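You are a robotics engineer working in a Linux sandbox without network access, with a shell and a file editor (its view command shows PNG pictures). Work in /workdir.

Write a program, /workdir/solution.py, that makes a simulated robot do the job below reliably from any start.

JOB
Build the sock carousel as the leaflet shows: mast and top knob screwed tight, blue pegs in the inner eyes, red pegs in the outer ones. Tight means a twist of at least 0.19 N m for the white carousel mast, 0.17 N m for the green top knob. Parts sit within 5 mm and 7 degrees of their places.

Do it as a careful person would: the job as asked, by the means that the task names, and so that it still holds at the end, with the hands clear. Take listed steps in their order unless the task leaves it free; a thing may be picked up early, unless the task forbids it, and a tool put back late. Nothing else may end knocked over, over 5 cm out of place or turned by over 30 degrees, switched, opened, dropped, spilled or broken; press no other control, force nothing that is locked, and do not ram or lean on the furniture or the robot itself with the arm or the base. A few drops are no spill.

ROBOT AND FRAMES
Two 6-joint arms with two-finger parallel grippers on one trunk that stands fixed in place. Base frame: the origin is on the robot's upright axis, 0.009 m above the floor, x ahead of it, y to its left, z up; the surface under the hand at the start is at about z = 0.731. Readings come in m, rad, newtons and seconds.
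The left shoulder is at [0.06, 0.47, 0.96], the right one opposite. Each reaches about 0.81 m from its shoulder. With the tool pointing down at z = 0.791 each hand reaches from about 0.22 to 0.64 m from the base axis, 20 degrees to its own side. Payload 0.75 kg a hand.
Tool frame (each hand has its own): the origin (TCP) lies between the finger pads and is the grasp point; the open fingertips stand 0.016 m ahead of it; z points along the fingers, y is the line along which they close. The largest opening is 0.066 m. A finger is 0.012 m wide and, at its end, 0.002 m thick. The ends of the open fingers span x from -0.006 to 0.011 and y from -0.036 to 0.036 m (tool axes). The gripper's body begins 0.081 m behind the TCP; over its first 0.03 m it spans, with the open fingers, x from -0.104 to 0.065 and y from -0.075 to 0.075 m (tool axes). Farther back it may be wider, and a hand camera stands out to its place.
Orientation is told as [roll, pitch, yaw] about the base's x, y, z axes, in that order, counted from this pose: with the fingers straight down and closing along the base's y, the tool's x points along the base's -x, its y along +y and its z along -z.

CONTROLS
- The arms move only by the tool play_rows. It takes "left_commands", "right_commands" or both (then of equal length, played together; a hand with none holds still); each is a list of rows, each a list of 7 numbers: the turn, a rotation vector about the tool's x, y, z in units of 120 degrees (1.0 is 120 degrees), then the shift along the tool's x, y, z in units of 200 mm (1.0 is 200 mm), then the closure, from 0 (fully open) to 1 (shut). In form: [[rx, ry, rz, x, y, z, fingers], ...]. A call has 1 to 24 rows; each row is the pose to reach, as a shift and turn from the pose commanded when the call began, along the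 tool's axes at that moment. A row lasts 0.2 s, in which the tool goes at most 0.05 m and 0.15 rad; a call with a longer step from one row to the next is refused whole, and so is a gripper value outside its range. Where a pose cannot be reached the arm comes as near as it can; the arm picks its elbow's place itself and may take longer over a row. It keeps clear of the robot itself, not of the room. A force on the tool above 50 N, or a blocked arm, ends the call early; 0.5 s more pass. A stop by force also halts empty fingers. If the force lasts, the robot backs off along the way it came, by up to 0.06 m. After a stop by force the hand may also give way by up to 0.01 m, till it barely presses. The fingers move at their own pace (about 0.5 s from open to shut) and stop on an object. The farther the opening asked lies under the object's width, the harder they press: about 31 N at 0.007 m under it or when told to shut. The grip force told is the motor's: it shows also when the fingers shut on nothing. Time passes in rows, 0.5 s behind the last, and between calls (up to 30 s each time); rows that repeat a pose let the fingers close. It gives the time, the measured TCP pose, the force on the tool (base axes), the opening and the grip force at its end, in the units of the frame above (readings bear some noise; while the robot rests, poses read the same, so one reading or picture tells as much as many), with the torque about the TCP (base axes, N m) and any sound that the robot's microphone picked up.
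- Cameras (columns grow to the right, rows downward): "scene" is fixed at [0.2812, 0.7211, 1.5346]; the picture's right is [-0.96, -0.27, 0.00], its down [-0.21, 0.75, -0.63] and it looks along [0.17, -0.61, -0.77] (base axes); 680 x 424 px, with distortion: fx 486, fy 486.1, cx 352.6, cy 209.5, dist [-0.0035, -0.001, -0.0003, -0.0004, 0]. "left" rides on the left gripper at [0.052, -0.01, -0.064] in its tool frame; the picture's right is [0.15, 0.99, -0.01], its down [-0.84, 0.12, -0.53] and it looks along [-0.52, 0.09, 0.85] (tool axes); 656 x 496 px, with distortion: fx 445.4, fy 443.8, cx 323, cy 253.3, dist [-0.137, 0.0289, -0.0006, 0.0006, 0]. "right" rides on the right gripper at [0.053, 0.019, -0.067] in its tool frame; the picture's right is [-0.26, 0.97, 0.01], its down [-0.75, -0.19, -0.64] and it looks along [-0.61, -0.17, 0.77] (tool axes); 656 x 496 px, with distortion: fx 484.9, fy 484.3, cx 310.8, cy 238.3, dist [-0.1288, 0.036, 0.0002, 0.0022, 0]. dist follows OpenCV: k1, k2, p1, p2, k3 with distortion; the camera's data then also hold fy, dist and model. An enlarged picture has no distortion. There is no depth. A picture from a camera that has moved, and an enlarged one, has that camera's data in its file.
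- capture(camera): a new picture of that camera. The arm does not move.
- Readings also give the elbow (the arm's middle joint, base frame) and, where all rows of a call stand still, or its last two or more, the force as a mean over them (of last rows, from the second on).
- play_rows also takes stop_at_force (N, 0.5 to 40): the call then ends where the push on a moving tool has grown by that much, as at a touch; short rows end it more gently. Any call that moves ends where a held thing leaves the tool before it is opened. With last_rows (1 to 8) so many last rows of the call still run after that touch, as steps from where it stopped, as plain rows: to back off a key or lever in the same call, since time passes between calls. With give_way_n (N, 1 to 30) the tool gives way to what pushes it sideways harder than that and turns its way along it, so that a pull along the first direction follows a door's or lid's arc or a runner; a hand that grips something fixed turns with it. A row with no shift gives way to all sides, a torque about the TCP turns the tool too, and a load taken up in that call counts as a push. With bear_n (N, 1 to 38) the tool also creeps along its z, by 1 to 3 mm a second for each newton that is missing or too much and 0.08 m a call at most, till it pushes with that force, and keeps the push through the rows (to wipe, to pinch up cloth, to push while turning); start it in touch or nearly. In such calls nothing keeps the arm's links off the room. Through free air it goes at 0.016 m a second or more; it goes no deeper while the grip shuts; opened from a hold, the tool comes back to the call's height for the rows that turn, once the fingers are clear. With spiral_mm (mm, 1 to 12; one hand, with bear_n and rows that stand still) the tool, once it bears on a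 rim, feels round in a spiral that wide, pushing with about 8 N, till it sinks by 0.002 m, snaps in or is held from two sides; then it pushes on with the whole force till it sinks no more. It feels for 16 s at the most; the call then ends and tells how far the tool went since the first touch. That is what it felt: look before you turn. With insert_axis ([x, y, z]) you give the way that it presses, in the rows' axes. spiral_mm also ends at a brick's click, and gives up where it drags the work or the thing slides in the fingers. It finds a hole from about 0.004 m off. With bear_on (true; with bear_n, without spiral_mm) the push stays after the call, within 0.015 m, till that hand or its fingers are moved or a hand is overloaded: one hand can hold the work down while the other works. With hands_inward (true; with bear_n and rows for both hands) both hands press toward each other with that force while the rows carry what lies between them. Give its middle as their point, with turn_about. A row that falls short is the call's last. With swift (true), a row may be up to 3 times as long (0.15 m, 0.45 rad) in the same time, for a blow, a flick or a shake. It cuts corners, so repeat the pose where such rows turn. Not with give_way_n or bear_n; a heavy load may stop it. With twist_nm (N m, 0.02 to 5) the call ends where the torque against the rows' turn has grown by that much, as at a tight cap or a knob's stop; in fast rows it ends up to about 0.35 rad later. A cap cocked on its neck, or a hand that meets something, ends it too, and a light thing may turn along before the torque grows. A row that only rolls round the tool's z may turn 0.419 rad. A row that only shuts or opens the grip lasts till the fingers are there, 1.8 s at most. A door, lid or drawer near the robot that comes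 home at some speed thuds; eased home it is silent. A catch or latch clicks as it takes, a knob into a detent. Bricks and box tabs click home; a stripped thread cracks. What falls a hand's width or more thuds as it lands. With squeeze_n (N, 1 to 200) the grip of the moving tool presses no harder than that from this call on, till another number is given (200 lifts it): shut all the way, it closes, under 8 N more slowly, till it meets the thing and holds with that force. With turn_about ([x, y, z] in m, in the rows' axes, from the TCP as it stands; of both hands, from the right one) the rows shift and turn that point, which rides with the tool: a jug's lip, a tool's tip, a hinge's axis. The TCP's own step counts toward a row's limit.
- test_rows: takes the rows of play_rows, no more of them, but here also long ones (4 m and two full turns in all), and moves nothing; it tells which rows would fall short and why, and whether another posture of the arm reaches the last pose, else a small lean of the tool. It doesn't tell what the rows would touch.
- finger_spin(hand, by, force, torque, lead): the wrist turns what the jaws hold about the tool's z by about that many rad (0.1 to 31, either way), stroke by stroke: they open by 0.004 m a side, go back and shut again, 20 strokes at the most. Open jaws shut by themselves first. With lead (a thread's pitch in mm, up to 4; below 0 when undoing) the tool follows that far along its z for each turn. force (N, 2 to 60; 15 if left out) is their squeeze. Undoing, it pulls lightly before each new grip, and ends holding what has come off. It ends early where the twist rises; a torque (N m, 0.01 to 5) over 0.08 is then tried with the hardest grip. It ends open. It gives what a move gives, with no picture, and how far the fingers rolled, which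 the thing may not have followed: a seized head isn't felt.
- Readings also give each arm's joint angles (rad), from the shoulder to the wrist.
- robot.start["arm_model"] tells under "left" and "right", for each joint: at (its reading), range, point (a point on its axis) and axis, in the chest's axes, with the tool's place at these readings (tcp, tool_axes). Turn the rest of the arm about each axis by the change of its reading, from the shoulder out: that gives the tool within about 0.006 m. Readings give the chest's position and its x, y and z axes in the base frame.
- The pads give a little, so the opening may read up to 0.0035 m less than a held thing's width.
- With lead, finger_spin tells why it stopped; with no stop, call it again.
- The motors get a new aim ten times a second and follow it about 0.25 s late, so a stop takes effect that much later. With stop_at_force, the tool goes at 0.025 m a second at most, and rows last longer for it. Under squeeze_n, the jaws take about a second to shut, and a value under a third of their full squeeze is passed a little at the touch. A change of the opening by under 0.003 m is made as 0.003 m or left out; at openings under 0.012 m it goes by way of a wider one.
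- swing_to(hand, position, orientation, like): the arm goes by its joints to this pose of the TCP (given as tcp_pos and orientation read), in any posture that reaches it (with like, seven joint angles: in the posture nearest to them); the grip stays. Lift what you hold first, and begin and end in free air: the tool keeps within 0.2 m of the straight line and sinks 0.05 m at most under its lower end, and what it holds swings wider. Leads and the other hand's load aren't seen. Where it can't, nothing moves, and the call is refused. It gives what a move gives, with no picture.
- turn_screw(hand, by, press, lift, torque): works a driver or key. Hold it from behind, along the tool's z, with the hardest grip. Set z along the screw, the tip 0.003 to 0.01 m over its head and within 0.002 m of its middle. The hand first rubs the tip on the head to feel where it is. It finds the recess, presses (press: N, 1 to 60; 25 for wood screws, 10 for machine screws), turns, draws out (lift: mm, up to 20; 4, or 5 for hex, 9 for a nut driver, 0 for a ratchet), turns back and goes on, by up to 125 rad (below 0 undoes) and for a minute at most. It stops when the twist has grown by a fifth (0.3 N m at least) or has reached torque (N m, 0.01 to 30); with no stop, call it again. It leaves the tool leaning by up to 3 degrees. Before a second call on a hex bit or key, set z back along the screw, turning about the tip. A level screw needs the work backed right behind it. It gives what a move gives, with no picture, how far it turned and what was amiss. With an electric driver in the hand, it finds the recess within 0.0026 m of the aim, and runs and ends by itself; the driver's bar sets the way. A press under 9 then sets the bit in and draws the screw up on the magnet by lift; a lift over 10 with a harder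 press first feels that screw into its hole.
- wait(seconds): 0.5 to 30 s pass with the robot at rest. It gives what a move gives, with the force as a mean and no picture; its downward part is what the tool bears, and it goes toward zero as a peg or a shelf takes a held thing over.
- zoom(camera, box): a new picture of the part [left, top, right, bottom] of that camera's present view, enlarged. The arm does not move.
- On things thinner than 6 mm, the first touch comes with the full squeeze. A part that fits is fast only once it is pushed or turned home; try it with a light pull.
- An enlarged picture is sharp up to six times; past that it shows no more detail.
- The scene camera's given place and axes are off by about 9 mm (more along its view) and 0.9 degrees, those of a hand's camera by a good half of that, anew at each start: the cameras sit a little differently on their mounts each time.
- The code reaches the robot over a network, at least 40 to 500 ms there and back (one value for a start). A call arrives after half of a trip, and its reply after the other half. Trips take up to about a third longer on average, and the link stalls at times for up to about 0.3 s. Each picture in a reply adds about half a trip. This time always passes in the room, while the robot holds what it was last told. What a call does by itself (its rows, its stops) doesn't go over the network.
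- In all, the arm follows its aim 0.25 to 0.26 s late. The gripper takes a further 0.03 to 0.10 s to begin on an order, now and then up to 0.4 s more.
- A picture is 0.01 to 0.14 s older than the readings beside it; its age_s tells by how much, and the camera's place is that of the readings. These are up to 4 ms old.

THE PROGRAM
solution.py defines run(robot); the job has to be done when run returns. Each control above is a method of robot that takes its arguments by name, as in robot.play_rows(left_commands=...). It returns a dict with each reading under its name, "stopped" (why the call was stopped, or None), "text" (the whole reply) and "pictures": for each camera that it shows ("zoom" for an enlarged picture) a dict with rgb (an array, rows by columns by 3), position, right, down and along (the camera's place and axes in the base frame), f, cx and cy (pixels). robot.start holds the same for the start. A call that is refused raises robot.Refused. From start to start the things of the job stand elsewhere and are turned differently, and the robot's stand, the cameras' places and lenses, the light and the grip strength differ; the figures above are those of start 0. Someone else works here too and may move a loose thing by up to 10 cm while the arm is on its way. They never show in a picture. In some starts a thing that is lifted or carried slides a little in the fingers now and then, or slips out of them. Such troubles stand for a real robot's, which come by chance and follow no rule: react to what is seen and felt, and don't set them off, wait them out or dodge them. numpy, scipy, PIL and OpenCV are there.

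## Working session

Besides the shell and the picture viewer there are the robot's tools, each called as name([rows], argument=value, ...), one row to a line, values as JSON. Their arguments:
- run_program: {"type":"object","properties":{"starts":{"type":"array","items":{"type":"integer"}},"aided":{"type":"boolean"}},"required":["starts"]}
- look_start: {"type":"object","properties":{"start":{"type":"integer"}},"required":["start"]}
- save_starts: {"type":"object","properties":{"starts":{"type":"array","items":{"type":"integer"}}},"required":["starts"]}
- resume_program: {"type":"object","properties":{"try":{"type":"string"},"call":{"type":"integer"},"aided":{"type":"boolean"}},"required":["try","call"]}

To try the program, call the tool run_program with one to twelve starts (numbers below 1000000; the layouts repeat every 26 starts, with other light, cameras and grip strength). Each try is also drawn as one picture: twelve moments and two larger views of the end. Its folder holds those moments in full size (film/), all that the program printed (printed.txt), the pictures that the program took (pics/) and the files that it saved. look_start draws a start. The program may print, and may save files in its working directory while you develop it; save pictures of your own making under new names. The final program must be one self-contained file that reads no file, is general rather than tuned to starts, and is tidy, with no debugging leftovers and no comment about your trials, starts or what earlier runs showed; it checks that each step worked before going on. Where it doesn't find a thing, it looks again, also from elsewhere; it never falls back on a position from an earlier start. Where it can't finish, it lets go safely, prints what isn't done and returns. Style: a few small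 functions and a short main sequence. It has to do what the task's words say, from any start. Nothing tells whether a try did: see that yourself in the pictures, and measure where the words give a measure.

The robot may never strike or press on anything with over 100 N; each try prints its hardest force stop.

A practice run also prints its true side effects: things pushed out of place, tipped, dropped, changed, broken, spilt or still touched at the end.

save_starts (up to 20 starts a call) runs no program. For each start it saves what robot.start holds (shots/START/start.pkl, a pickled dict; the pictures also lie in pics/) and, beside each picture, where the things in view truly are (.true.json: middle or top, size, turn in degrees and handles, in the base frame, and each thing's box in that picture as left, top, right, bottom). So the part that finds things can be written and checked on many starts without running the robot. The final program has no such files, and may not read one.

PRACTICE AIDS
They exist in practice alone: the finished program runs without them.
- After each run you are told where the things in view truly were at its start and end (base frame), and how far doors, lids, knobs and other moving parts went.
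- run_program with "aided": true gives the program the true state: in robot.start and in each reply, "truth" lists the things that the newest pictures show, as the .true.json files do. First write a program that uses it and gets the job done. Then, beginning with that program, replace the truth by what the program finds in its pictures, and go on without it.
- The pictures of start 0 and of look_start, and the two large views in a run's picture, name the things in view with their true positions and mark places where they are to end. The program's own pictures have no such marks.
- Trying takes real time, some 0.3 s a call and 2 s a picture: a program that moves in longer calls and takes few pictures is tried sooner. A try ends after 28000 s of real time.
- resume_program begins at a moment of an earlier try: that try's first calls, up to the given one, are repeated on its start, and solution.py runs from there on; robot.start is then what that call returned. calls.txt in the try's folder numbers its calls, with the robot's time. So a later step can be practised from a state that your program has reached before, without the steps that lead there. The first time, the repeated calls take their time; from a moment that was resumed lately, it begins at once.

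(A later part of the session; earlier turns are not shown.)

```bash
cd /workdir && cat src/35_fit.py src/40_calibrate.py src/45_find.py
```

```text
# ---------------------------------------------------------------- fitting shapes to pictures

Match = namedtuple("Match", "share count")


def outline(body, picture, covers):
    """The body's edges that the picture can show: their numbers, and which of them border on another colour."""
    eye, edges = picture.camera[:3, 3], body.shape.edges
    facing = np.einsum("nj,nkj->nk", body.to_local(eye) - edges[:, 0], edges[:, 2:]) > 0
    contour = facing[:, 0] != facing[:, 1]
    crease = facing.all(1) & (np.sum(edges[:, 2] * edges[:, 3], 1) < 0.82)
    chosen = np.flatnonzero(contour | crease)
    chosen = chosen[picture.shows(body.to_world(edges[chosen, 0]))]
    begin, end = picture.project(body.to_world(edges[chosen, 0] + np.multiply.outer([0, 1.3 * MM], edges[chosen, 1])))
    lengths = np.minimum(norm(end - begin, axis=1), 3)
    chosen = chosen[np.unique(lengths.cumsum() // max(2.5, lengths.sum() / 700), return_index=True)[1]]
    for cover in covers:
        chosen = chosen[~cover.blocks(body.to_world(edges[chosen, 0]), eye)]
    beside = body.to_world(edges[chosen, 0] + 0.7 * MM * unit(edges[chosen, 2] + edges[chosen, 3]))
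    free = ~np.any([cover.blocks(6 * beside - 5 * eye, eye) for cover in {body, *covers} if cover.colour == body.colour], 0)
    return chosen, contour[chosen] & free & body.shape.coloured[chosen]


def find_edges(body, picture, chosen, border, reach):
    """Seeks each edge in the picture. Gives points, normals, offsets along them and strengths from 0 to 1."""
    edges = body.shape.edges[chosen]
    points, (tangents, outward) = body.to_world(edges[:, 0]), [edges[:, 1], edges[:, 2] + edges[:, 3]] @ body.pose[:3, :3].T
    sight = points - picture.camera[:3, 3]
    normals = unit(np.cross(tangents, sight))
    normals *= np.sign(np.sum(normals * outward, 1, keepdims=True) + 1e-9)
    pixel = norm(sight, axis=1) / picture.lens[0, 0]
    step = np.maximum(0.7 * pixel, reach / 10)[:, None]
    offsets = np.arange(-24, 25) * step
    line = points[:, None] + offsets[..., None] * normals[:, None]
    rgb = np.mean([sample(picture.rgb, picture.project(line + (k * pixel[:, None] * tangents)[:, None]))
                   for k in (-1.5, 0, 1.5)], 0)
    slope = norm(ndimage.gaussian_filter1d(rgb, 1.0, axis=1, order=1), axis=2)
    slope /= np.sqrt(rgb.mean((1, 2))[:, None] + 20)
    alike = picture.likeness(body.colour, rgb)
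    leaves = np.roll(alike, 3, 1) * (1 - 0.75 * np.roll(alike, -3, 1))
    strength = slope / (slope + 0.4) * np.where(border[:, None], 0.1 + 0.9 * leaves, 0.5)
    strength *= (slope >= np.roll(slope, 1, 1)) & (slope > np.roll(slope, -1, 1))
    near = np.exp(-0.5 * (offsets / np.maximum(reach, 1.5 * pixel[:, None])) ** 2)
    rows, best = np.arange(len(points)), 3 + (strength ** 2 * near)[:, 3:-3].argmax(1)
    before, peak, after = (slope[rows, best + k] for k in (-1, 0, 1))
    between = np.clip((after - before) / (2 * np.maximum(2 * peak - before - after, 1e-6)), -0.5, 0.5)
    return points, normals, offsets[rows, best] + between * step[:, 0], strength[rows, best], pixel


def fit(bodies, pictures, others=(), reach=3 * MM, slack=(0.1, 0.1, 0.1, 0.01, 0.01, 0.01, 0), pivot=None):
    """Moves the bodies as one until their edges lie on those in the pictures.

    slack tells how far the first may be off at the pivot: in turn about its axes, along the base's axes, and in scale.
    Returns the share of edges found, of which the border counts most, and a count of those found less those missed.
    """
    lead, total, slack = bodies[0], np.zeros(7), np.array(slack) + 1e-7
    centre = lead.shape.core if pivot is None else lead.to_local(pivot)
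    covers = [*bodies, *(other for other in others if other not in bodies)]
    for stage, reach in enumerate(np.geomspace(reach, 0.25 * MM, 8)):
        if stage % 3 == 0:
            seen = [(body, p, *outline(body, p, covers + p.covers)) for body in bodies for p in pictures]
            seen = [view for view in seen if len(view[2])]
            if sum(len(view[2]) for view in seen) < 20:
                return Match(0.0, 0.0)
        points, normals, offsets, strength, pixel = map(np.concatenate, zip(*[find_edges(*view, reach) for view in seen]))
        pivot = lead.to_world(centre)
        effect = np.c_[np.cross(points - pivot, normals) @ lead.pose[:3, :3], normals, np.sum((points - pivot) * normals, 1)]
        noise, move = np.maximum(0.6 * reach, 0.8 * pixel), np.zeros(7)
        for _ in range(5):
            weight = (strength / noise / (1 + ((offsets - effect @ move) / noise) ** 2 / 2)) ** 2 / (1 + len(points) / 60)
            move = np.linalg.solve(effect.T * weight @ effect + np.diag(slack ** -2),
                                   effect.T @ (weight * offsets) - total / slack ** 2)
        total += move
        lead.scale *= 1 + move[6]
        displace(bodies, frame(rot(lead.pose[:3, :3] @ move[:3]), pivot + move[3:6]) @ shift(-lead.to_world(centre)))
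    on_edge = (abs(offsets - effect @ move) < np.maximum(0.4 * MM, 1.2 * pixel)) & (strength > 0.18)
    on_border = on_edge[np.concatenate([view[3] for view in seen])]
    return Match((on_border.sum() + 30 * on_edge.mean()) / (len(on_border) + 30), np.sum(on_edge - 0.35))


def best_fit(bodies, pictures, others, slack, pivot):
    """Fits from several beginnings, turned about the pivot, until the bodies fit well; returns the best share."""
    lead, begin, trials = bodies[0], bodies[0].pose, []
    for reach, spread in [(1.2, 0), (4, 0), (12, 0)] + [(5, 1)] * 7:
        error = spread * random.normal(0, slack)
        motion = about(pivot, frame(rot(begin[:3, :3] @ error[:3]), 0.5 * error[3:6]))
        displace(bodies, motion @ begin @ inv(lead.pose))
        match = fit(bodies, pictures, others, reach * MM, slack, apply(motion, pivot))
        moved = norm(lead.core - lead.at(begin).core) + 0.03 * angle_between(lead.axis, begin[:3, 2])
        trials.append((match.count * (1 - 0.05 * spread) - 1.5 * moved / MM, match.share, lead.pose))
        _, share, pose = max(trials, key=lambda trial: trial[0])
        if share > 0.75 and len(trials) > 1:
            break
    displace(bodies, pose @ inv(lead.pose))
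    return share


# ---------------------------------------------------------------- self-calibration

SURVEY = np.array([[-0.3, -0.4, 2.0, 0.0, 1.7, -1.3], [0.3, -0.1, 1.6, -0.1, 1.6, -1.5],
                   [1.1, -0.2, 2.0, -0.8, 0.7, -2.1], [0.9, 0.0, 1.8, -0.8, 1.8, -1.1],
                   [0.8, 0.4, 1.0, 0.0, 1.8, -1.0], [0.4, -0.3, 1.9, -0.1, 1.9, 0.1],
                   [0.9, -0.3, 1.9, 0.0, 1.5, 0.4], [0.5, 0.2, 1.3, 0.1, 2.0, 0.8],
                   [1.0, 0.7, 0.6, 0.1, 1.4, 1.4], [0.7, -0.2, 2.0, 0.7, 1.2, 0.6],
                   [0.3, -0.5, 2.3, 0.8, 0.6, 2.1], [-0.2, 0.2, 1.4, 0.7, 1.6, 2.2]])


def fingertips_in_camera(pictures):
    """Where one hand's open fingers end, from the mean of its pictures, in which only they are sharp."""
    mean = copy.copy(pictures[0])
    mean.rgb, mean.covers = np.mean([picture.rgb for picture in pictures], 0).astype(np.uint8), []
    jaws = Body(Shape(finger(1, mean.gap / MM), finger(-1, mean.gap / MM)), "black", mean.tool)
    fit([jaws], [mean], reach=8 * MM, slack=(0, 0, 0, 0.01, 0.01, 0.01, 0))
    found = fit([jaws], [mean], slack=(0.005, 0.005, 0.005, 0.01, 0.01, 0.01, 0)).share
    return apply(inv(mean.camera), jaws.to_world(FINGERTIPS)), 0.4 * MM if found > 0.75 else 1.0


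def features(picture):
    hsv = cv2.cvtColor(cv2.GaussianBlur(picture.rgb, (0, 0), 2), cv2.COLOR_RGB2HSV)
    dark = ((hsv[..., 2] < 110) & (hsv[..., 1] < 70) | (hsv[..., 2] < 40)).astype(np.uint8)
    dark = cv2.dilate(cv2.morphologyEx(dark, cv2.MORPH_OPEN, np.ones((15, 15))), np.ones((21, 21)))
    sift = cv2.SIFT_create(1500, contrastThreshold=0.015, enable_precise_upscale=True)
    keys, words = sift.detectAndCompute(cv2.cvtColor(picture.rgb, cv2.COLOR_RGB2GRAY), 1 - dark)
    return np.array([key.pt for key in keys]), np.sqrt(words / words.sum(1, keepdims=True))


def feature_tracks(pictures):
    """Spots seen in three pictures or more: each sighting's picture, spot and direction in the camera."""
    pixels, words = zip(*map(features, pictures))
    flat = [(spots - p.lens[:2, 2]) / p.lens.diagonal()[:2] for p, spots in zip(pictures, pixels)]
    first = np.cumsum([0] + [len(spots) for spots in flat])
    links = []
    for i, j in itertools.combinations(range(len(pictures)), 2):
        apart = 1 - words[i] @ words[j].T
        best, two = apart.argmin(1), np.partition(apart, 1, axis=1)
        a = np.flatnonzero((two[:, 0] < 0.6 * two[:, 1]) & (apart.argmin(0)[best] == np.arange(len(best))))
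        if len(a) >= 16:
            agree = cv2.findEssentialMat(flat[i][a], flat[j][best[a]], np.eye(3), cv2.RANSAC, 0.999, 0.002)[1]
            if agree is not None and agree.sum() >= 14:
                links.append(np.c_[a + first[i], best[a] + first[j]][agree.ravel() > 0])
    links = np.vstack(links)
    graph = sparse.coo_matrix((np.ones(len(links)), links.T), (first[-1], first[-1]))
    spot = connected_components(graph, directed=False)[1]
    keep = np.bincount(spot)[spot] >= 3
    shot = np.repeat(np.arange(len(pictures)), np.diff(first))
    directions = unit(np.c_[np.vstack(flat), np.ones(first[-1])])
    return shot[keep], np.unique(spot[keep], return_inverse=True)[1], directions[keep]


def triangulate(pictures, tracks, weights):
    """The spots' places, and the angle by which each sighting misses its spot."""
    shot, spot, directions = tracks
    cameras = np.array([picture.camera for picture in pictures])[shot]
    rays, origins = np.einsum("nij,nj->ni", cameras[:, :3, :3], directions), cameras[:, :3, 3]
    across = np.eye(3) - rays[:, :, None] * rays[:, None, :]
    total = sparse.csr_matrix((weights ** 2, (spot, np.arange(len(spot)))))
    places = np.linalg.solve((total @ across.reshape(-1, 9)).reshape(-1, 3, 3) + 1e-12 * np.eye(3),
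                             (total @ np.einsum("nij,nj->ni", across, origins))[..., None])[..., 0]
    return places, unit(places[spot] - origins) - rays


def calibrate(hands, pictures):
    """Finds the joint offsets and camera mounts that make all pictures agree; returns the spots seen."""
    tracks = feature_tracks(pictures)
    tips = [fingertips_in_camera([p for p in pictures if p.hand is hand]) for hand in hands]
    spread = np.array([0.018, 0.006, 0.006, 0.04, 0.02, 0.04, 0.006, 0.006, 0.006, 0.004, 0.004, 0.008])

    def misses(errors):
        for hand, error in zip(hands, errors.reshape(-1, 12) * spread):
            hand.offsets, hand.mount = error[:6], hand.told_mount @ frame(rot(error[6:9]), error[9:])
        for picture in pictures:
            picture.place()
        return triangulate(pictures, tracks, weights)[1]

    def residuals(errors):
        sightings = (misses(errors) * weights[:, None]).ravel() / tolerance
        ends = [(apply(hand.mount, tip) - FINGERTIPS) / doubt for hand, (tip, doubt) in zip(hands, tips)]
        return np.concatenate([sightings, errors, *ends])

    best, weights = np.zeros(12 * len(hands)), np.ones(len(tracks[0]))
    for tolerance in (0.05, 0.02, 0.01, 0.005, 0.002, 0.001, 0.001):
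        for _ in range(3):
            weights = 1 / (1 + (norm(misses(best), axis=1) / (2 * tolerance)) ** 2)
        best = least_squares(residuals, best, max_nfev=3).x
    miss = norm(misses(best), axis=1)
    if np.median(miss) > 0.002:
        raise Failed("the hand cameras' pictures do not agree")
    return triangulate(pictures, tracks, weights)[0][np.bincount(tracks[1], miss < 0.0015) >= 3]


# ---------------------------------------------------------------- finding things on the table

VOXEL = 3 * MM
CORNER, GRID = np.array([0.12, -0.72]), (210, 480)
CELLS = CORNER + VOXEL * np.moveaxis(np.indices(GRID), 0, -1)
RESTS = {FOOT: [Z], MAST: [Z, (1, 0, 0.03), (1, 0, 0.25), (1, 0, -0.2)], COLLAR: [Z, X, X + Z],
         HUB: [Z, -Z, X, (0.5, 0, 1), (0.5, 0, -1)], KNOB: [Z, -Z, (0.8, 0, -0.59), (0.5, 0, 1)],
         ARM: [Z, (-0.15, 0, 1), (0.2, 0, 1), -Z, (0, 1, 0.33), (0, -1, 0.33), (0.25, 0, -1), (-0.25, 0, -1)],
         PEG: [Z, -Z, (1, 0, 0.14), (1, 0, -0.25), (1, 0, 0.6)]}


def grid_to_picture(picture, height):
    cell = np.array([[0, VOXEL, CORNER[0]], [VOXEL, 0, CORNER[1]], [0, 0, height], [0, 0, 1]])
    return picture.lens @ (inv(picture.camera) @ cell)[:3]


def top_view(picture, image, height):
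    """The image as it falls on the level grid at that height."""
    return cv2.warpPerspective(image.astype(np.float32, copy=False), grid_to_picture(picture, height), GRID[::-1],
                               flags=cv2.INTER_LINEAR | cv2.WARP_INVERSE_MAP)


def look_up(grid, cells):
    return grid.ravel()[np.ravel_multi_index(np.moveaxis(cells, -1, 0), grid.shape, mode="clip")]


def cells_of(places):
    return np.rint(places / VOXEL).astype(int)


def colour_votes(pictures, colour, heights, table, sheets):
    """For each voxel, the share of the pictures that show the colour there, with the table and no sheet behind it."""
    masks, floor = [], np.c_[CELLS[table], np.full(table.sum(), heights[0])]
    for p in pictures:
        alike, behind = p.likeness(colour, p.rgb), np.float32(table)
        for sheet in sheets:
            behind[table] *= ~sheet.blocks(floor, p.camera[:3, 3])
        votes = alike * cv2.warpPerspective(behind, grid_to_picture(p, heights[0]), p.size)
        masks.append(np.float32(np.dstack([votes, votes + 1 - alike]) * p.unhidden()[..., None]))
    sums = (sum(top_view(p, mask, height) for p, mask in zip(pictures, masks)) for height in heights)
    return np.dstack([total[..., 0] / np.maximum(total[..., 1], 3) for total in sums])


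def tippings(model):
    """The ways in which a part may lie, with its core at the origin."""
    for up in unit(np.array(RESTS[model.shape], float)):
        yield turn(unit(np.cross(up, Z) + 1e-6 * X), angle_between(up, Z)) @ shift(-model.shape.core * model.scale)


def templates(model):
    """The poses in which a part is sought, each with the number of places to try it at."""
    for tipped in tippings(model):
        if abs(tipped[2, 2]) > 0.999 and model.shape not in (HUB, ARM):
            yield tipped, 2500
        else:
            yield from ((pose, 250) for pose in turn(Z, np.arange(0, 360, 7.5) * DEG) @ tipped)


def guesses(model, pictures, heights, table, known):
    """Yields, spot by spot, the poses in which the model fills the voxels of its colour, the best ones first."""
    sheets = [body for body in known if body.shape is LEAFLET and body.colour == model.colour]
    votes, origin = colour_votes(pictures, model.colour, heights, table, sheets), np.r_[CORNER, heights[0]]

    def clear(body):
        cells = np.argwhere(votes > 0.2)
        votes[tuple(cells[body.distance(origin + cells * VOXEL) < 4 * MM].T)] = 0.2

    def score(cells):
        return look_up(votes, cells).mean(-1) @ [1, -0.7]

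    for body in known:
        clear(body)
    places = random.permutation(np.argwhere(ndimage.binary_dilation(votes > 0.6) & table[..., None]))[:30000]
    trials = []
    for pose, count in templates(model):
        probes = cells_of(model.at(pose).to_world(np.array([model.shape.inside, model.shape.around])))
        lowest = model.at(pose).to_world(model.shape.edges[:, 0])[:, 2].min()
        odds = 0.05 * (pose[2, 2] > 0.95) - 0.15 * ramp(places[:, 2] * VOXEL + lowest, 9 * MM, 30 * MM)
        odds -= places[:, 2] * VOXEL + lowest < -3 * MM
        best = np.argsort(-score(places[:, None, None] + probes[:, :12]) - odds)[:count]
        values = score(places[best, None, None] + probes) + odds[best]
        trials += [(value, place, pose, probes) for value, place in zip(values, places[best]) if value > 0.15]
    trials.sort(key=lambda trial: -trial[0])
    for value, place, _, probes in trials:
        if score(place + probes) > 0.82 * value:
            poses = [shift(origin + at * VOXEL) @ pose for other, at, pose, _ in trials
                     if other > value - 0.25 and norm(at - place) < 5]
            yield poses
            clear(model.at(poses[0]))


def distinct(model, poses):
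    """The model in the first few of these poses that are turned clearly apart."""
    axes, bodies = [0, 2] if model.shape is ARM else [2], []
    for pose in poses:
        if len(bodies) < 6 and all(norm((pose - body.pose)[:3, axes]) > 0.7 for body in bodies):
            bodies.append(model.at(pose))
    return bodies


def find(model, count, pictures, heights, table, known):
    """Up to so many things like the model."""
    found = []
    for poses in itertools.islice(guesses(model, pictures, heights, table, known), count + 5):
        bodies = distinct(model, poses)
        near = sorted(pictures, key=lambda picture: picture.remoteness(bodies[0].core))
        shares, counts = np.array([fit([body], near[:8], known + found, 5 * MM) for body in bodies]).T
        best = np.argmax(shares + 0.2 * counts / max(counts.max(), 100) + [0.03 * body.upright for body in bodies])
        bodies[best].share, rivals = shares[best], list(filter(bodies[best].overlaps, found))
        if shares[best] > max([0.3] + [body.share + 0.1 for body in rivals]):
            found = [body for body in found if body not in rivals] + [bodies[best]]
        if sum(body.share > 0.5 for body in found) == count:
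            break
    return sorted(found, key=lambda body: -body.share)[:count]


def plan_view(pictures, height):
    """The logarithm of the table's colours as seen from straight above."""
    views = np.array([top_view(p, np.dstack([np.log(cv2.blur(p.rgb, (3, 3)) + 8.0), p.unhidden()]), height) for p in pictures])
    return np.ma.median(np.ma.array(views, mask=np.repeat(views[..., 3:] < 0.99, 4, -1)), 0).filled(0)[..., :3]


def find_table(view, foot):
    """For each cell, how far it lies within the top that the foot stands on."""
    warmth = cv2.blur(view[..., 0] - view[..., 2], (3, 3))
    around = abs(norm(CELLS - foot.point()[:2], axis=2) - 0.09 * foot.scale) < 5 * MM
    labels = ndimage.label(ndimage.binary_opening(warmth > 0.55 * np.median(warmth[around]), iterations=3))[0]
    top = ndimage.binary_fill_holes(labels == 1 + np.bincount(labels[around], minlength=2)[1:].argmax())
    top = ndimage.minimum_filter(ndimage.maximum_filter(top, 25), 25)
    return VOXEL * (ndimage.distance_transform_edt(top) - ndimage.distance_transform_edt(~top))


def find_tray(view, region, shape, foot):
    """The tray whose rim lies best on the edges and bright lines in that region."""
    edges = np.minimum(norm([ndimage.gaussian_gradient_magnitude(view[..., k], 0.7) for k in range(3)], axis=0), 0.15)
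    lines = ndimage.gaussian_filter(edges, 1) - 0.25 * np.clip(ndimage.gaussian_laplace(view.mean(2), 0.8), -0.04, 0.04)
    turns, scores = turn(Z, np.arange(-45, 46, 0.5) * DEG), []
    for rim in apply(turns, TRAY[0].rings[0] * foot.scale):
        corners = np.int32(16 * (rim[:, 1::-1] / VOXEL + 70))
        kernel = cv2.polylines(np.zeros((141, 141), np.uint8), [corners], True, 255, 1, cv2.LINE_AA, 4)
        scores.append(cv2.filter2D(lines * region, -1, kernel / kernel.sum(), borderType=cv2.BORDER_CONSTANT))
    k, i, j = np.unravel_index(np.argmax(scores), np.shape(scores))
    return Body(shape, "brown", shift(np.r_[CELLS[i, j], foot.point()[2]]) @ turns[k], foot.scale)


def find_leaflet(spots):
    """The slanted sheet behind the work, as a slab through the spots of its print."""
    spots = spots[np.all((spots > [0.45, -0.5, 0.74]) & (spots < [0.95, 0.5, 1.05]), axis=1)]
    if len(spots) < 8:
        return []
    a, b, c = spots[np.random.default_rng(0).integers(len(spots), size=(3, 300))]
    normals = unit(np.cross(b - a, c - a) + 1e-9)
    on_plane = abs(normals @ spots.T - np.sum(normals * a, 1, keepdims=True)) < 3 * MM
    spots = spots[on_plane[on_plane.sum(1).argmax()]]
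    normal = np.linalg.svd(spots - spots.mean(0))[2][2]
    level = unit(np.cross(Z, normal))
    axes = np.c_[level, np.cross(normal, level), normal]
    middle = axes @ ((spots @ axes).min(0) + (spots @ axes).max(0)) / 2
    return [Body(LEAFLET, "white", frame(axes, middle))]


def white_balance(hand, pictures, leaflet):
    paper = leaflet.to_world(np.stack(np.meshgrid(*[np.linspace(-0.08, 0.08, 12)] * 2, [0]), -1)[:, :, 0])
    rgb = np.vstack([sample(p.rgb, p.project(paper))[p.shows(paper)] for p in pictures if p.hand is hand])
    rgb = rgb[(rgb.min(1) > 130) & (rgb.max(1) < 250)]
    if len(rgb) > 40:
        hand.colour_cast = np.clip(np.median(chroma(rgb), 0), -0.2, 0.2)
```

```bash
cd /workdir && cat src/50_hand.py src/55_bench.py src/60_stock.py
```

```text
# ---------------------------------------------------------------- one hand

OPEN = 66 * MM
PARKED, OVER_TRAY = np.array([[-0.2, -0.6, 2.0, 0, 1.5, 0], [0.45, 0.1, 1.2, 0, 1.7, 0]])
SAG = np.array([0, 2.2, 1.55, 0, 0, 0]) / 1000
STIFFNESS = np.array([43, 265, 227, 78, 37, 10])
FRICTION = np.array([2.4, 5.5, 3.4, 1.5, 2.3, 3.5]) / 1000


def eased(count):
    return 0.5 - 0.5 * np.cos(np.pi * np.arange(1, count + 1) / count)


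class Hand:
    """An arm with its gripper and camera. Poses and joint angles are the true ones unless called otherwise."""

    def __init__(self, robot, side, last_reply):
        self.robot, self.side, self.reply = robot, side, last_reply
        data = robot.start["pictures"][side]
        axes = Rotation.from_matrix(np.c_[data["right"], data["down"], data["along"]]).as_matrix()
        self.mount = self.told_mount = inv(self.told_pose()) @ frame(axes, data["position"])
        self.offsets, self.trim, self.colour_cast = np.zeros(6), np.zeros(6), np.array([0, -0.05])
        self.aim, self.goal, self.opening = self.told_pose(), self.joints, OPEN
        self.load, self.hold, self.width = None, None, None

    def read(self, name):
        return np.array(self.reply[f"{self.side}_{name}"])

    def told_pose(self):
        return frame(Rotation.from_euler("xyz", self.read("orientation")).as_matrix() @ DOWN, self.read("tcp_pos"))

    def motor_joints(self):
        return inverse(self.side, self.told_pose())

    @property
    def joints(self):
        return self.motor_joints() + self.offsets

    @property
    def tool(self):
        return forward(self.side, self.joints)

    @property
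    def gap(self):
        return float(self.read("finger_gap"))

    @property
    def parked(self):
        return (OVER_TRAY if self.load else PARKED) * MIRROR[self.side]

    def holds(self):
        return bool(self.load) and self.gap > self.width - 7 * MM

    def command(self, q, step):
        """The pose to ask for so that the soft joints, moving by that step, come to these angles."""
        fore = 4.54 * np.sin(q[1] + q[2])
        load = np.array([0, 7.84 * np.sin(q[1]) + 1.41 * np.cos(q[1]) + fore, fore, 0, 0, 0])
        way = np.clip(step / (0.05 * abs(step[:5]).max() + 1e-6), -1, 1)
        return forward(self.side, q - self.offsets + self.trim - SAG * load + way * (FRICTION + 0.0008 * abs(load)))

    def play(self, aims, **options):
        """Plays rows to these commanded poses; returns whether it got to the end."""
        rows = []
        for begin, end in zip([self.aim, *aims], aims):
            step = inv(begin) @ end
            rolls = norm(step[:3, 3]) + norm(step[:2, 2]) < 1e-7
            count = 1 + int(max(norm(step[:3, 3]) / 0.048, norm(rotvec(step)) / (0.41 if rolls else 0.147)))
            rows.extend(blend(begin, end, np.arange(1, count + 1) / count))
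        for first in range(0, len(rows), 24):
            steps = inv(self.aim) @ rows[first:first + 24]
            numbers = np.c_[rotvec(steps) / (120 * DEG), steps[:, :3, 3] / 0.2, [1 - self.opening / OPEN] * len(steps)]
            self.reply.update(self.robot.play_rows(**{self.side + "_commands": numbers.tolist()}, **options))
            self.aim = self.aim @ steps[-1]
            if self.reply["stopped"]:
                self.aim, self.goal = self.told_pose(), self.joints
                break
        if self.load and not self.holds():
            raise Failed("the part slipped out of the fingers")
        return not self.reply["stopped"]

    def anchor(self):
        """Rows only give steps: this makes the commanded pose known again. Not for use near the other hand."""
        axes = self.aim[:3, :3] @ DOWN
        orientation = np.array([np.arctan2(axes[2, 1], axes[2, 2]), -np.arcsin(np.clip(axes[2, 0], -1, 1)), heading(axes[:, 0])])
        self.reply.update(self.robot.swing_to(hand=self.side, position=self.aim[:3, 3].tolist(), orientation=orientation.tolist(),
                                              like=self.read("joint angles").tolist()))

    def follow(self, path, **options):
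        aims = [self.command(q, step) for q, step in zip(path, np.diff([self.goal, *path], axis=0))]
        self.goal = path[-1]
        return self.play(aims, **options)

    def travel(self, path):
        """Moves along a path of the joints at an even speed."""
        poses = forward(self.side, path)
        steps = inv(poses[:-1]) @ poses[1:]
        rows = np.cumsum([0, *np.maximum(norm(steps[:, :3, 3], axis=1) / 0.03, norm(rotvec(steps), axis=1) / 0.095)])
        times = rows[-1] * eased(3 + int(rows[-1]))
        return self.follow(np.column_stack([np.interp(times, rows, angles) for angles in path.T]))

    def slide(self, pose, pace=12 * MM):
        """Moves straight, by about that much a row."""
        begin = forward(self.side, self.goal)
        step = inv(begin) @ pose
        count = 2 + int((norm(step[:3, 3]) + 0.2 * norm(rotvec(step))) / pace)
        path = inverse(self.side, blend(begin, pose, eased(count)))
        if joint_room(path[-1]) < -0.12 or abs(np.diff([self.goal, *path], axis=0)).max() > 1:
            raise Failed("a pose is out of reach")
        return self.follow(path)

    def settle(self, pose, tolerance, point):
        """Each move ends a little off at random: repeats it until that point of the tool is near enough."""
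        for patience in np.arange(8) * 0.25 * MM:
            if norm((apply(self.tool, point) - apply(pose, point)) * [1, 1, 0.6]) < tolerance + patience:
                return True
            self.goal = self.joints
            self.follow([inverse(self.side, pose)])
        return False

    def press(self, force, way=-Z, pose=None):
        """Pushes with about that force from where the tool stands, or through the pose; with 0 the arm rests without strain."""
        before, self.goal = [self.joints] * 2 if pose is None else inverse(self.side, shift([-MM * way, 0 * way]) @ pose)
        frames = np.array([shift(SHOULDER[self.side]), *chain(self.side, self.goal)])
        torques = np.cross(apply(frames[6], PAD * Z) - frames[:6, :3, 3], force * way)
        self.trim = np.einsum("ni,nij,nj->n", torques, frames[:6, :3, :3], JOINT_AXES) / STIFFNESS
        return self.play([self.command(self.goal, self.goal - before)] * 2)

    def grip(self, opening, **options):
        self.opening = np.clip(opening, 0, OPEN)
        self.play([self.aim], **options)

    def capture(self):
        if self.load:
            self.load.pose = self.tool @ self.hold
        return Picture(self, self.robot.capture(camera=self.side)["pictures"][self.side])


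# ---------------------------------------------------------------- the bench, and moving about over it

class Bench:
    """The hands, and what is known of the table and the things on it."""

    def __init__(self, robot):
        last_reply = dict(robot.start)
        self.hands = [Hand(robot, side, last_reply) for side in SHOULDER]
        self.errors = (Failed, robot.Refused)
        self.height, self.table = 0.75, np.ones(GRID)
        self.fixtures, self.loose, self.built = [Body(TRUNK, "black", np.eye(4))], [], []
        self.trays, self.tray_regions = [], {}
        self.not_home, self.setbacks = {}, 0

    @property
    def foot(self):
        return self.built[0]

    def bodies(self, *but):
        loads = [hand.load for hand in self.hands if hand.load]
        return [body for body in self.fixtures + self.trays + self.loose + self.built + loads if body not in but]

    def in_view(self, *but):
        return self.bodies(*but) + [body for hand in self.hands if hand.load for body in fingers(hand.tool, hand.gap)]

    def model(self, step):
        return Body(step.shape, step.colour, np.eye(4), self.foot.scale)

    def build_in(self, part, seat):
        self.built.append(part)
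        self.not_home[part] = seat

    def empty_hands(self):
        return [hand for hand in self.hands if not hand.load]

    def holder(self):
        return next((hand for hand in self.hands if hand.load), None)

    def other(self, hand):
        return self.hands[hand is self.hands[0]]

    def nearest_hand(self, point):
        return min(self.hands, key=lambda hand: norm(point - SHOULDER[hand.side]))

    def within_table(self, points):
        return look_up(self.table, cells_of(points[..., :2] - CORNER))


def of_kind(bodies, step):
    return [body for body in bodies if (body.shape, body.colour) == (step.shape, step.colour)]


def hand_balls(hand, q, gap, with_load):
    """Centres and radii of balls that cover the fingers, the gripper, its cameras, the forearm and the load."""
    balls = [(0, y, -92, 27) for y in (-54, -27, 0, 27, 54)] + [(55, hand.mount[1, 3] / MM, -75, 23)]
    balls += [(-80, 0, -130, 42), (-40, 0, -112, 28), (0, 0, -130, 40), (0, 0, -170, 40)]
    for sign, z in itertools.product((1, -1), (15.2, 11, 5, -3, -14, -28, -45, -62)):
        sections = finger(sign, gap / MM).sections / MM
        length, radius, x, y = (np.interp(z, sections[:, 0], column) for column in sections.T[2:])
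        balls += [(x + k * (length - radius), y, z, radius) for k in (-1, 0, 1)]
    if hand.load and with_load:
        outside = hand.load.at(hand.hold).to_world(hand.load.shape.edges[:, 0]) / MM
        balls += [(*point, 3) for point in outside[::len(outside) // 30]]
    balls, frames = np.array(balls) * MM, chain(hand.side, q)
    forearm = apply(frames[2], np.outer(np.arange(6), -0.05 * Z))
    return np.concatenate([apply(frames[5], balls[:, :3]), forearm], -2), np.r_[balls[:, 3], [0.04] * 6]


def room_at(bench, hand, points, ignored=(), planning=False):
    """How far the points are from everything but this hand and its load. Plans leave out an idle other hand."""
    room = np.minimum(points[..., 2] - bench.height + MM, 0.07)
    for body in bench.bodies(hand.load, *ignored):
        local = body.to_local(points.reshape(-1, 3)).reshape(points.shape)
        near = np.maximum(body.shape.low - local, local - body.shape.high).max(-1) < room
        room[near] = np.minimum(room[near], body.shape.distance(local[near]) * body.scale)
    other = bench.other(hand)
    if other.load or not planning:
        centres, radii = hand_balls(other, other.goal, other.gap, with_load=False)
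        room = np.minimum(room, (cdist(points.reshape(-1, 3), centres) - 1.25 * radii).min(1).reshape(room.shape))
    return room


def clearance(bench, hand, q, gap):
    centres, radii = hand_balls(hand, q, gap, with_load=True)
    return np.min(room_at(bench, hand, centres) - radii, -1)


def effort(bench, hand, poses, gap, ignored=()):
    """How awkward each series of tool poses is; infinite where it is out of reach or in collision."""
    q = inverse(hand.side, poses)
    able = (joint_room(q).min(-1) > 0.03) & (abs(np.diff(q, axis=-2)).max((-1, -2), initial=0) < 0.9)
    q, costs = q[able], np.full(able.shape, np.inf)
    if able.any():
        centres, radii = hand_balls(hand, q, gap, with_load=False)
        room, wanted = room_at(bench, hand, centres, ignored, planning=True).min(-2) - radii, 7 * MM + radii / 2
        strain = 1.5 * ramp(q[..., 2], 1.1, 0.45) ** 2 + ramp(q[..., 4], 0.7, 0.2) + abs(q) @ [0, 0, 0, 0.15, 0, 0.05]
        crowding = np.sum((np.maximum(wanted - room, 0) / (22 * MM)) ** 2, -1) + ramp(joint_room(q).min(-1), 0.15, 0)
        costs[able] = np.where(room.min(-1) > -0.5 * MM, strain.mean(-1) + crowding, np.inf)
    return costs + random.uniform(0, 0.3 * min(bench.setbacks, 3), costs.shape)


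def route(bench, hand, begin, goal):
    """A path of the joints that keeps clear of things and keeps a load over the table, and by how much it fails to."""
    shares = np.linspace(0, 1, 36)
    straight = begin + np.outer(shares, goal - begin)
    detours, trials = np.sin(np.pi * np.outer(shares, [1, 2, 3])) / [1, 2, 3], np.zeros((1, 3, 6))
    for spread in np.geomspace(0.3, 0.08, 8):
        paths = straight + detours @ trials
        room, tool = clearance(bench, hand, paths, max(hand.gap, hand.opening)), forward(hand.side, paths)[..., :3, 3]
        wanted = np.minimum(*[room[0, k] + 0.25 * norm(tool - tool[0, k], axis=-1) for k in (0, -1)]).clip(None, 25 * MM)
        lack = np.maximum(wanted - room, 0) / (10 * MM) + 50 * np.maximum(min(0, joint_room(straight).min()) - joint_room(paths), 0)
        faults = np.sum(lack ** 2 + (0.1 * ramp(bench.within_table(tool), 0.04, 0) if hand.load else 0), 1)
        best = np.argmin(faults + norm(trials, axis=(1, 2)))
        if faults[best] < 0.7:
            break
        trials = trials[best] + np.r_[0 * trials[:1], random.normal(0, spread, (40, 3, 6)) * [0.6, 1, 1, 0.5, 1, 0.2]]
    collides = room[best].min() < min(0, room[0, 0], room[0, -1]) - 3 * MM
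    return paths[best], np.inf if collides else faults[best]


def go(bench, hand, goal):
    """Moves to these joint angles directly or, if that is clearer, by way of the parking place."""
    if abs(goal - hand.goal).max() < 1e-3:
        return
    path, fault = route(bench, hand, hand.goal, goal)
    if fault > 0.7:
        legs, faults = zip(route(bench, hand, hand.goal, hand.parked), route(bench, hand, hand.parked, goal))
        if sum(faults) < fault:
            path, fault = np.vstack(legs), sum(faults)
    if fault == np.inf:
        raise Failed("there is no clear way for the arm")
    if not hand.travel(path):
        raise Failed(f"the {hand.side} arm was stopped: {hand.reply['stopped']}")
    if norm((hand.tool - bench.other(hand).tool)[:3, 3]) > 0.3:
        hand.anchor()


def park(bench, hand):
    go(bench, hand, hand.parked)


def go_to(bench, hand, pose):
    if not bench.other(hand).load:
        park(bench, bench.other(hand))
    go(bench, hand, inverse(hand.side, pose))


# ---------------------------------------------------------------- taking stock

def survey(bench):
    """Pictures of the table by the empty hands; after a setback they are taken from other places."""
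    pictures = []
    for hand in bench.empty_hands():
        park(bench, bench.other(hand))
        hand.opening = OPEN
        for q in SURVEY * MIRROR[hand.side] + random.normal(0, 0.04 * min(bench.setbacks, 2), SURVEY.shape):
            if joint_room(q) > 0 and clearance(bench, hand, q, OPEN) > 20 * MM:
                go(bench, hand, q)
                pictures.append(hand.capture())
    return pictures


def look_around(bench, hand, point, count, slant=35 * DEG):
    """Close pictures of a point from so many sides, at about that angle from above."""
    yaw, tilt, roll = np.array(combinations(range(0, 360, 20), range(5, 90, 20), range(0, 360, 45))) * DEG
    ahead = apply(hand.mount, np.array([0, -0.04, 0.22]))
    poses = shift(point) @ turn(Z, yaw) @ turn(Y, tilt) @ frame(DOWN) @ turn(Z, roll) @ shift(-ahead)
    sights, chosen = unit(apply(poses, hand.mount[:3, 3]) - point), []
    costs = effort(bench, hand, shift(np.r_[np.eye(3), -np.eye(3)] * 15 * MM) @ poses[:, None], OPEN)
    costs += 5 * ramp(abs(angle_between(sights, Z) - slant), 10 * DEG, 45 * DEG)
    on_the_way = point + np.linspace(0.03 * sights, 0.2 * sights, 18)
    costs += 5 * ramp(room_at(bench, hand, on_the_way, planning=True).min(0), 8 * MM, 0)
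    while len(chosen) < count and costs.min() < np.inf:
        chosen.append(costs.argmin())
        costs += 5 * ramp(angle_between(sights, sights[chosen[-1]]), 1.3 * slant, 0)
    hand.opening, pictures = OPEN, []
    while chosen:
        chosen.sort(key=lambda k: norm(inverse(hand.side, poses[k]) - hand.goal))
        go_to(bench, hand, poses[chosen.pop(0)])
        pictures.append(hand.capture())
    return pictures


def shows_well(bench, picture, body, point):
    return picture.shows(point, border=25) and outline(body, picture, bench.bodies() + picture.covers)[1].sum() > 30


def find_foot(bench, pictures, scale, scale_slack):
    model = Body(FOOT, "green", np.eye(4), scale)
    for poses in itertools.islice(guesses(model, pictures, np.arange(0.72, 0.81, VOXEL), bench.table > 0, bench.fixtures), 3):
        foot, slack = model.at(poses[0]), (0, 0, 0, 0.02, 0.02, 0.02, scale_slack)
        fit([foot], pictures, reach=10 * MM, slack=slack)
        if fit([foot], pictures, slack=slack).share > 0.4:
            return foot
    raise Failed("the foot is not to be found")


def get_bearings(bench):
    """Calibrates the arms and finds the table, the leaflet, the trays, the foot and the parts."""
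    pictures = survey(bench)
    leaflet = find_leaflet(calibrate(bench.hands, pictures))
    for hand, sheet in itertools.product(bench.hands, leaflet):
        white_balance(hand, pictures, sheet)
    bench.fixtures[1:] = leaflet
    foot = find_foot(bench, pictures, 1.0, 0.1)
    bench.built, bench.height = [foot], foot.point()[2]
    bench.table = find_table(plan_view(pictures, bench.height + 4 * MM), foot)
    find_parts(bench, pictures)
    peg_side = np.sign(sum(part.core[1] - foot.core[1] for part in bench.loose if part.shape is PEG))
    for shape, side in ((PEG_TRAY, peg_side), (ARM_TRAY, -peg_side)):
        bench.tray_regions[shape] = (bench.table > 9 * MM) & (side * (CELLS[..., 1] - foot.core[1]) > 0.08)
    find_trays(bench, pictures)


def find_trays(bench, pictures):
    view = plan_view(pictures, bench.height + 9 * MM)
    bench.trays = [find_tray(view, region, shape, bench.foot) for shape, region in bench.tray_regions.items()]


def search_heights(bench):
    return np.arange(bench.height, max(bench.height + 0.15, *(part.core[2] + 0.06 for part in bench.built)), VOXEL)


def find_parts(bench, pictures):
    bench.loose = []
    for step in STEPS:
        count = COUNT[step.shape] - len(of_kind(bench.bodies(), step))
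        if count > 0:
            bench.loose += find(bench.model(step), count, pictures, search_heights(bench), bench.table > 0, bench.bodies())


def find_carousel(bench, pictures):
    """Finds where the carousel stands and how it is turned."""
    displace(bench.built, shift(find_foot(bench, pictures, bench.foot.scale, 0).point() - bench.foot.point()))
    spins, scores = about(bench.foot.point(), turn(Z, np.arange(0, 360, 3) * DEG)), 0
    for part, p in itertools.product(bench.built, pictures):
        points = apply(spins, part.to_world(part.shape.inside))
        scores += np.sum(p.likeness(part.colour, sample(p.rgb, p.project(points))) * p.shows(points), 1)
    displace(bench.built, spins[scores.argmax()])
    fit(bench.built, pictures, reach=8 * MM, slack=CAROUSEL_SLACK)


def take_stock(bench, step):
    """Finds the carousel anew and, with empty hands, also what is in the seats of this step and all loose parts."""
    pictures, model = survey(bench), bench.model(step)
    if bench.holder():
        return find_carousel(bench, pictures)
    bench.built, bench.not_home = [part for part in bench.built if not of_kind([part], step)], {}
    find_carousel(bench, pictures)
    supposed = {model.at(resting_pose(seat, step, model)): seat for seat in free_seats(bench, step)}
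    bench.loose = [*supposed, *(part for part in bench.loose if not any(map(part.overlaps, supposed)))]
    for part, seat in supposed.items():
        if look_into(bench, step, seat, part):
            bench.build_in(part, seat)
    find_trays(bench, pictures)
    find_parts(bench, pictures)


def inspect(bench, part):
    """Makes sure from close by how a part lies."""
    pictures = look_around(bench, bench.nearest_hand(part.core), part.core, 5)
    near = (bench.table > 0) & (norm(CELLS - part.core[:2], axis=2) < 0.09 + part.core[2] - bench.height)
    found = find(part, 1, pictures, search_heights(bench), near, bench.bodies(part))
    if not found:
        raise Failed("a part is not where it seemed to be")
    slid_or_reversed = about(part.shape.core, turn(X, np.array([[0], [np.pi]]))) @ shift(np.outer(range(-16, 17, 8), MM * Z))
    trials = map(part.at, found[0].place(np.vstack(slid_or_reversed)))
    part.pose = max(trials, key=lambda trial: fit([trial], pictures, bench.bodies(part), 5 * MM).count).pose
    part.share = 1.0


CAROUSEL_SLACK = (0, 0, 0.1, 0.01, 0.01, 0.002, 0)


def slack_of(part):
    return 0.07, 0.07, 0.7 if part.shape is PEG else 0.1, 0.005, 0.005, 0.002, 0


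def locate(bench, part, pictures, pivot=None, slack=None):
    """Measures a loose or held part anew."""
    seen, pivot = part.at(part.pose), part.core if pivot is None else pivot
    if best_fit([seen], pictures, bench.in_view(part), slack or slack_of(part), pivot) < 0.4:
        raise Failed("a part is not where it was")
    part.pose = seen.pose


def locate_carousel(bench, part, pictures):
    """Measures the carousel anew; returns that part of it as it sits within its play, if that can be seen."""
    share, seen = best_fit(bench.built, pictures, bench.in_view(), CAROUSEL_SLACK, bench.foot.point()), part.at(part.pose)
    if best_fit([seen], pictures, bench.in_view(part), (0.003, 0.015, 0.03, 0.002, 0.002, 0.001, 0), part.point()) > 0.4:
        return seen
    if share < 0.45:
        raise Failed("the carousel is not where it was")
    return part.at(part.pose)


def is_in_seat(bench, step, seat, part, pictures):
    """Whether the pictures show the part in that seat; if so, it is measured there."""
    seen = seat._replace(base=locate_carousel(bench, seat.base, pictures))
    trials = [part.at(shift(height * Z) @ resting_pose(seen, step, part)) for height in np.arange(-step.rise, 6 * MM, 5 * MM)]
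    guided = *slack_of(part)[:3], 0.3 * MM, 0.3 * MM, 4 * MM, 0
    matches = [fit([trial], pictures, bench.in_view(part), slack=guided, pivot=entry(seen, step, trial)) for trial in trials]
    match, best = max(zip(matches, trials), key=lambda pair: pair[0].count)
    if match.share < 0.5 or not sits_in(best, seen.base.place(seat.pose), step.rise):
        return False
    measured, straight = seat.base.pose @ inv(seen.base.pose) @ best.pose, resting_pose(seat, step, best)
    part.pose = measured if part.shape is PEG else shift(np.clip((measured - straight)[2, 3], -step.rise, 0) * Z) @ straight
    return True


def look_into(bench, step, seat, part):
    point = entry(seat, step, part)
    return is_in_seat(bench, step, seat, part, look_around(bench, bench.nearest_hand(point), point, 2, 55 * DEG))
```

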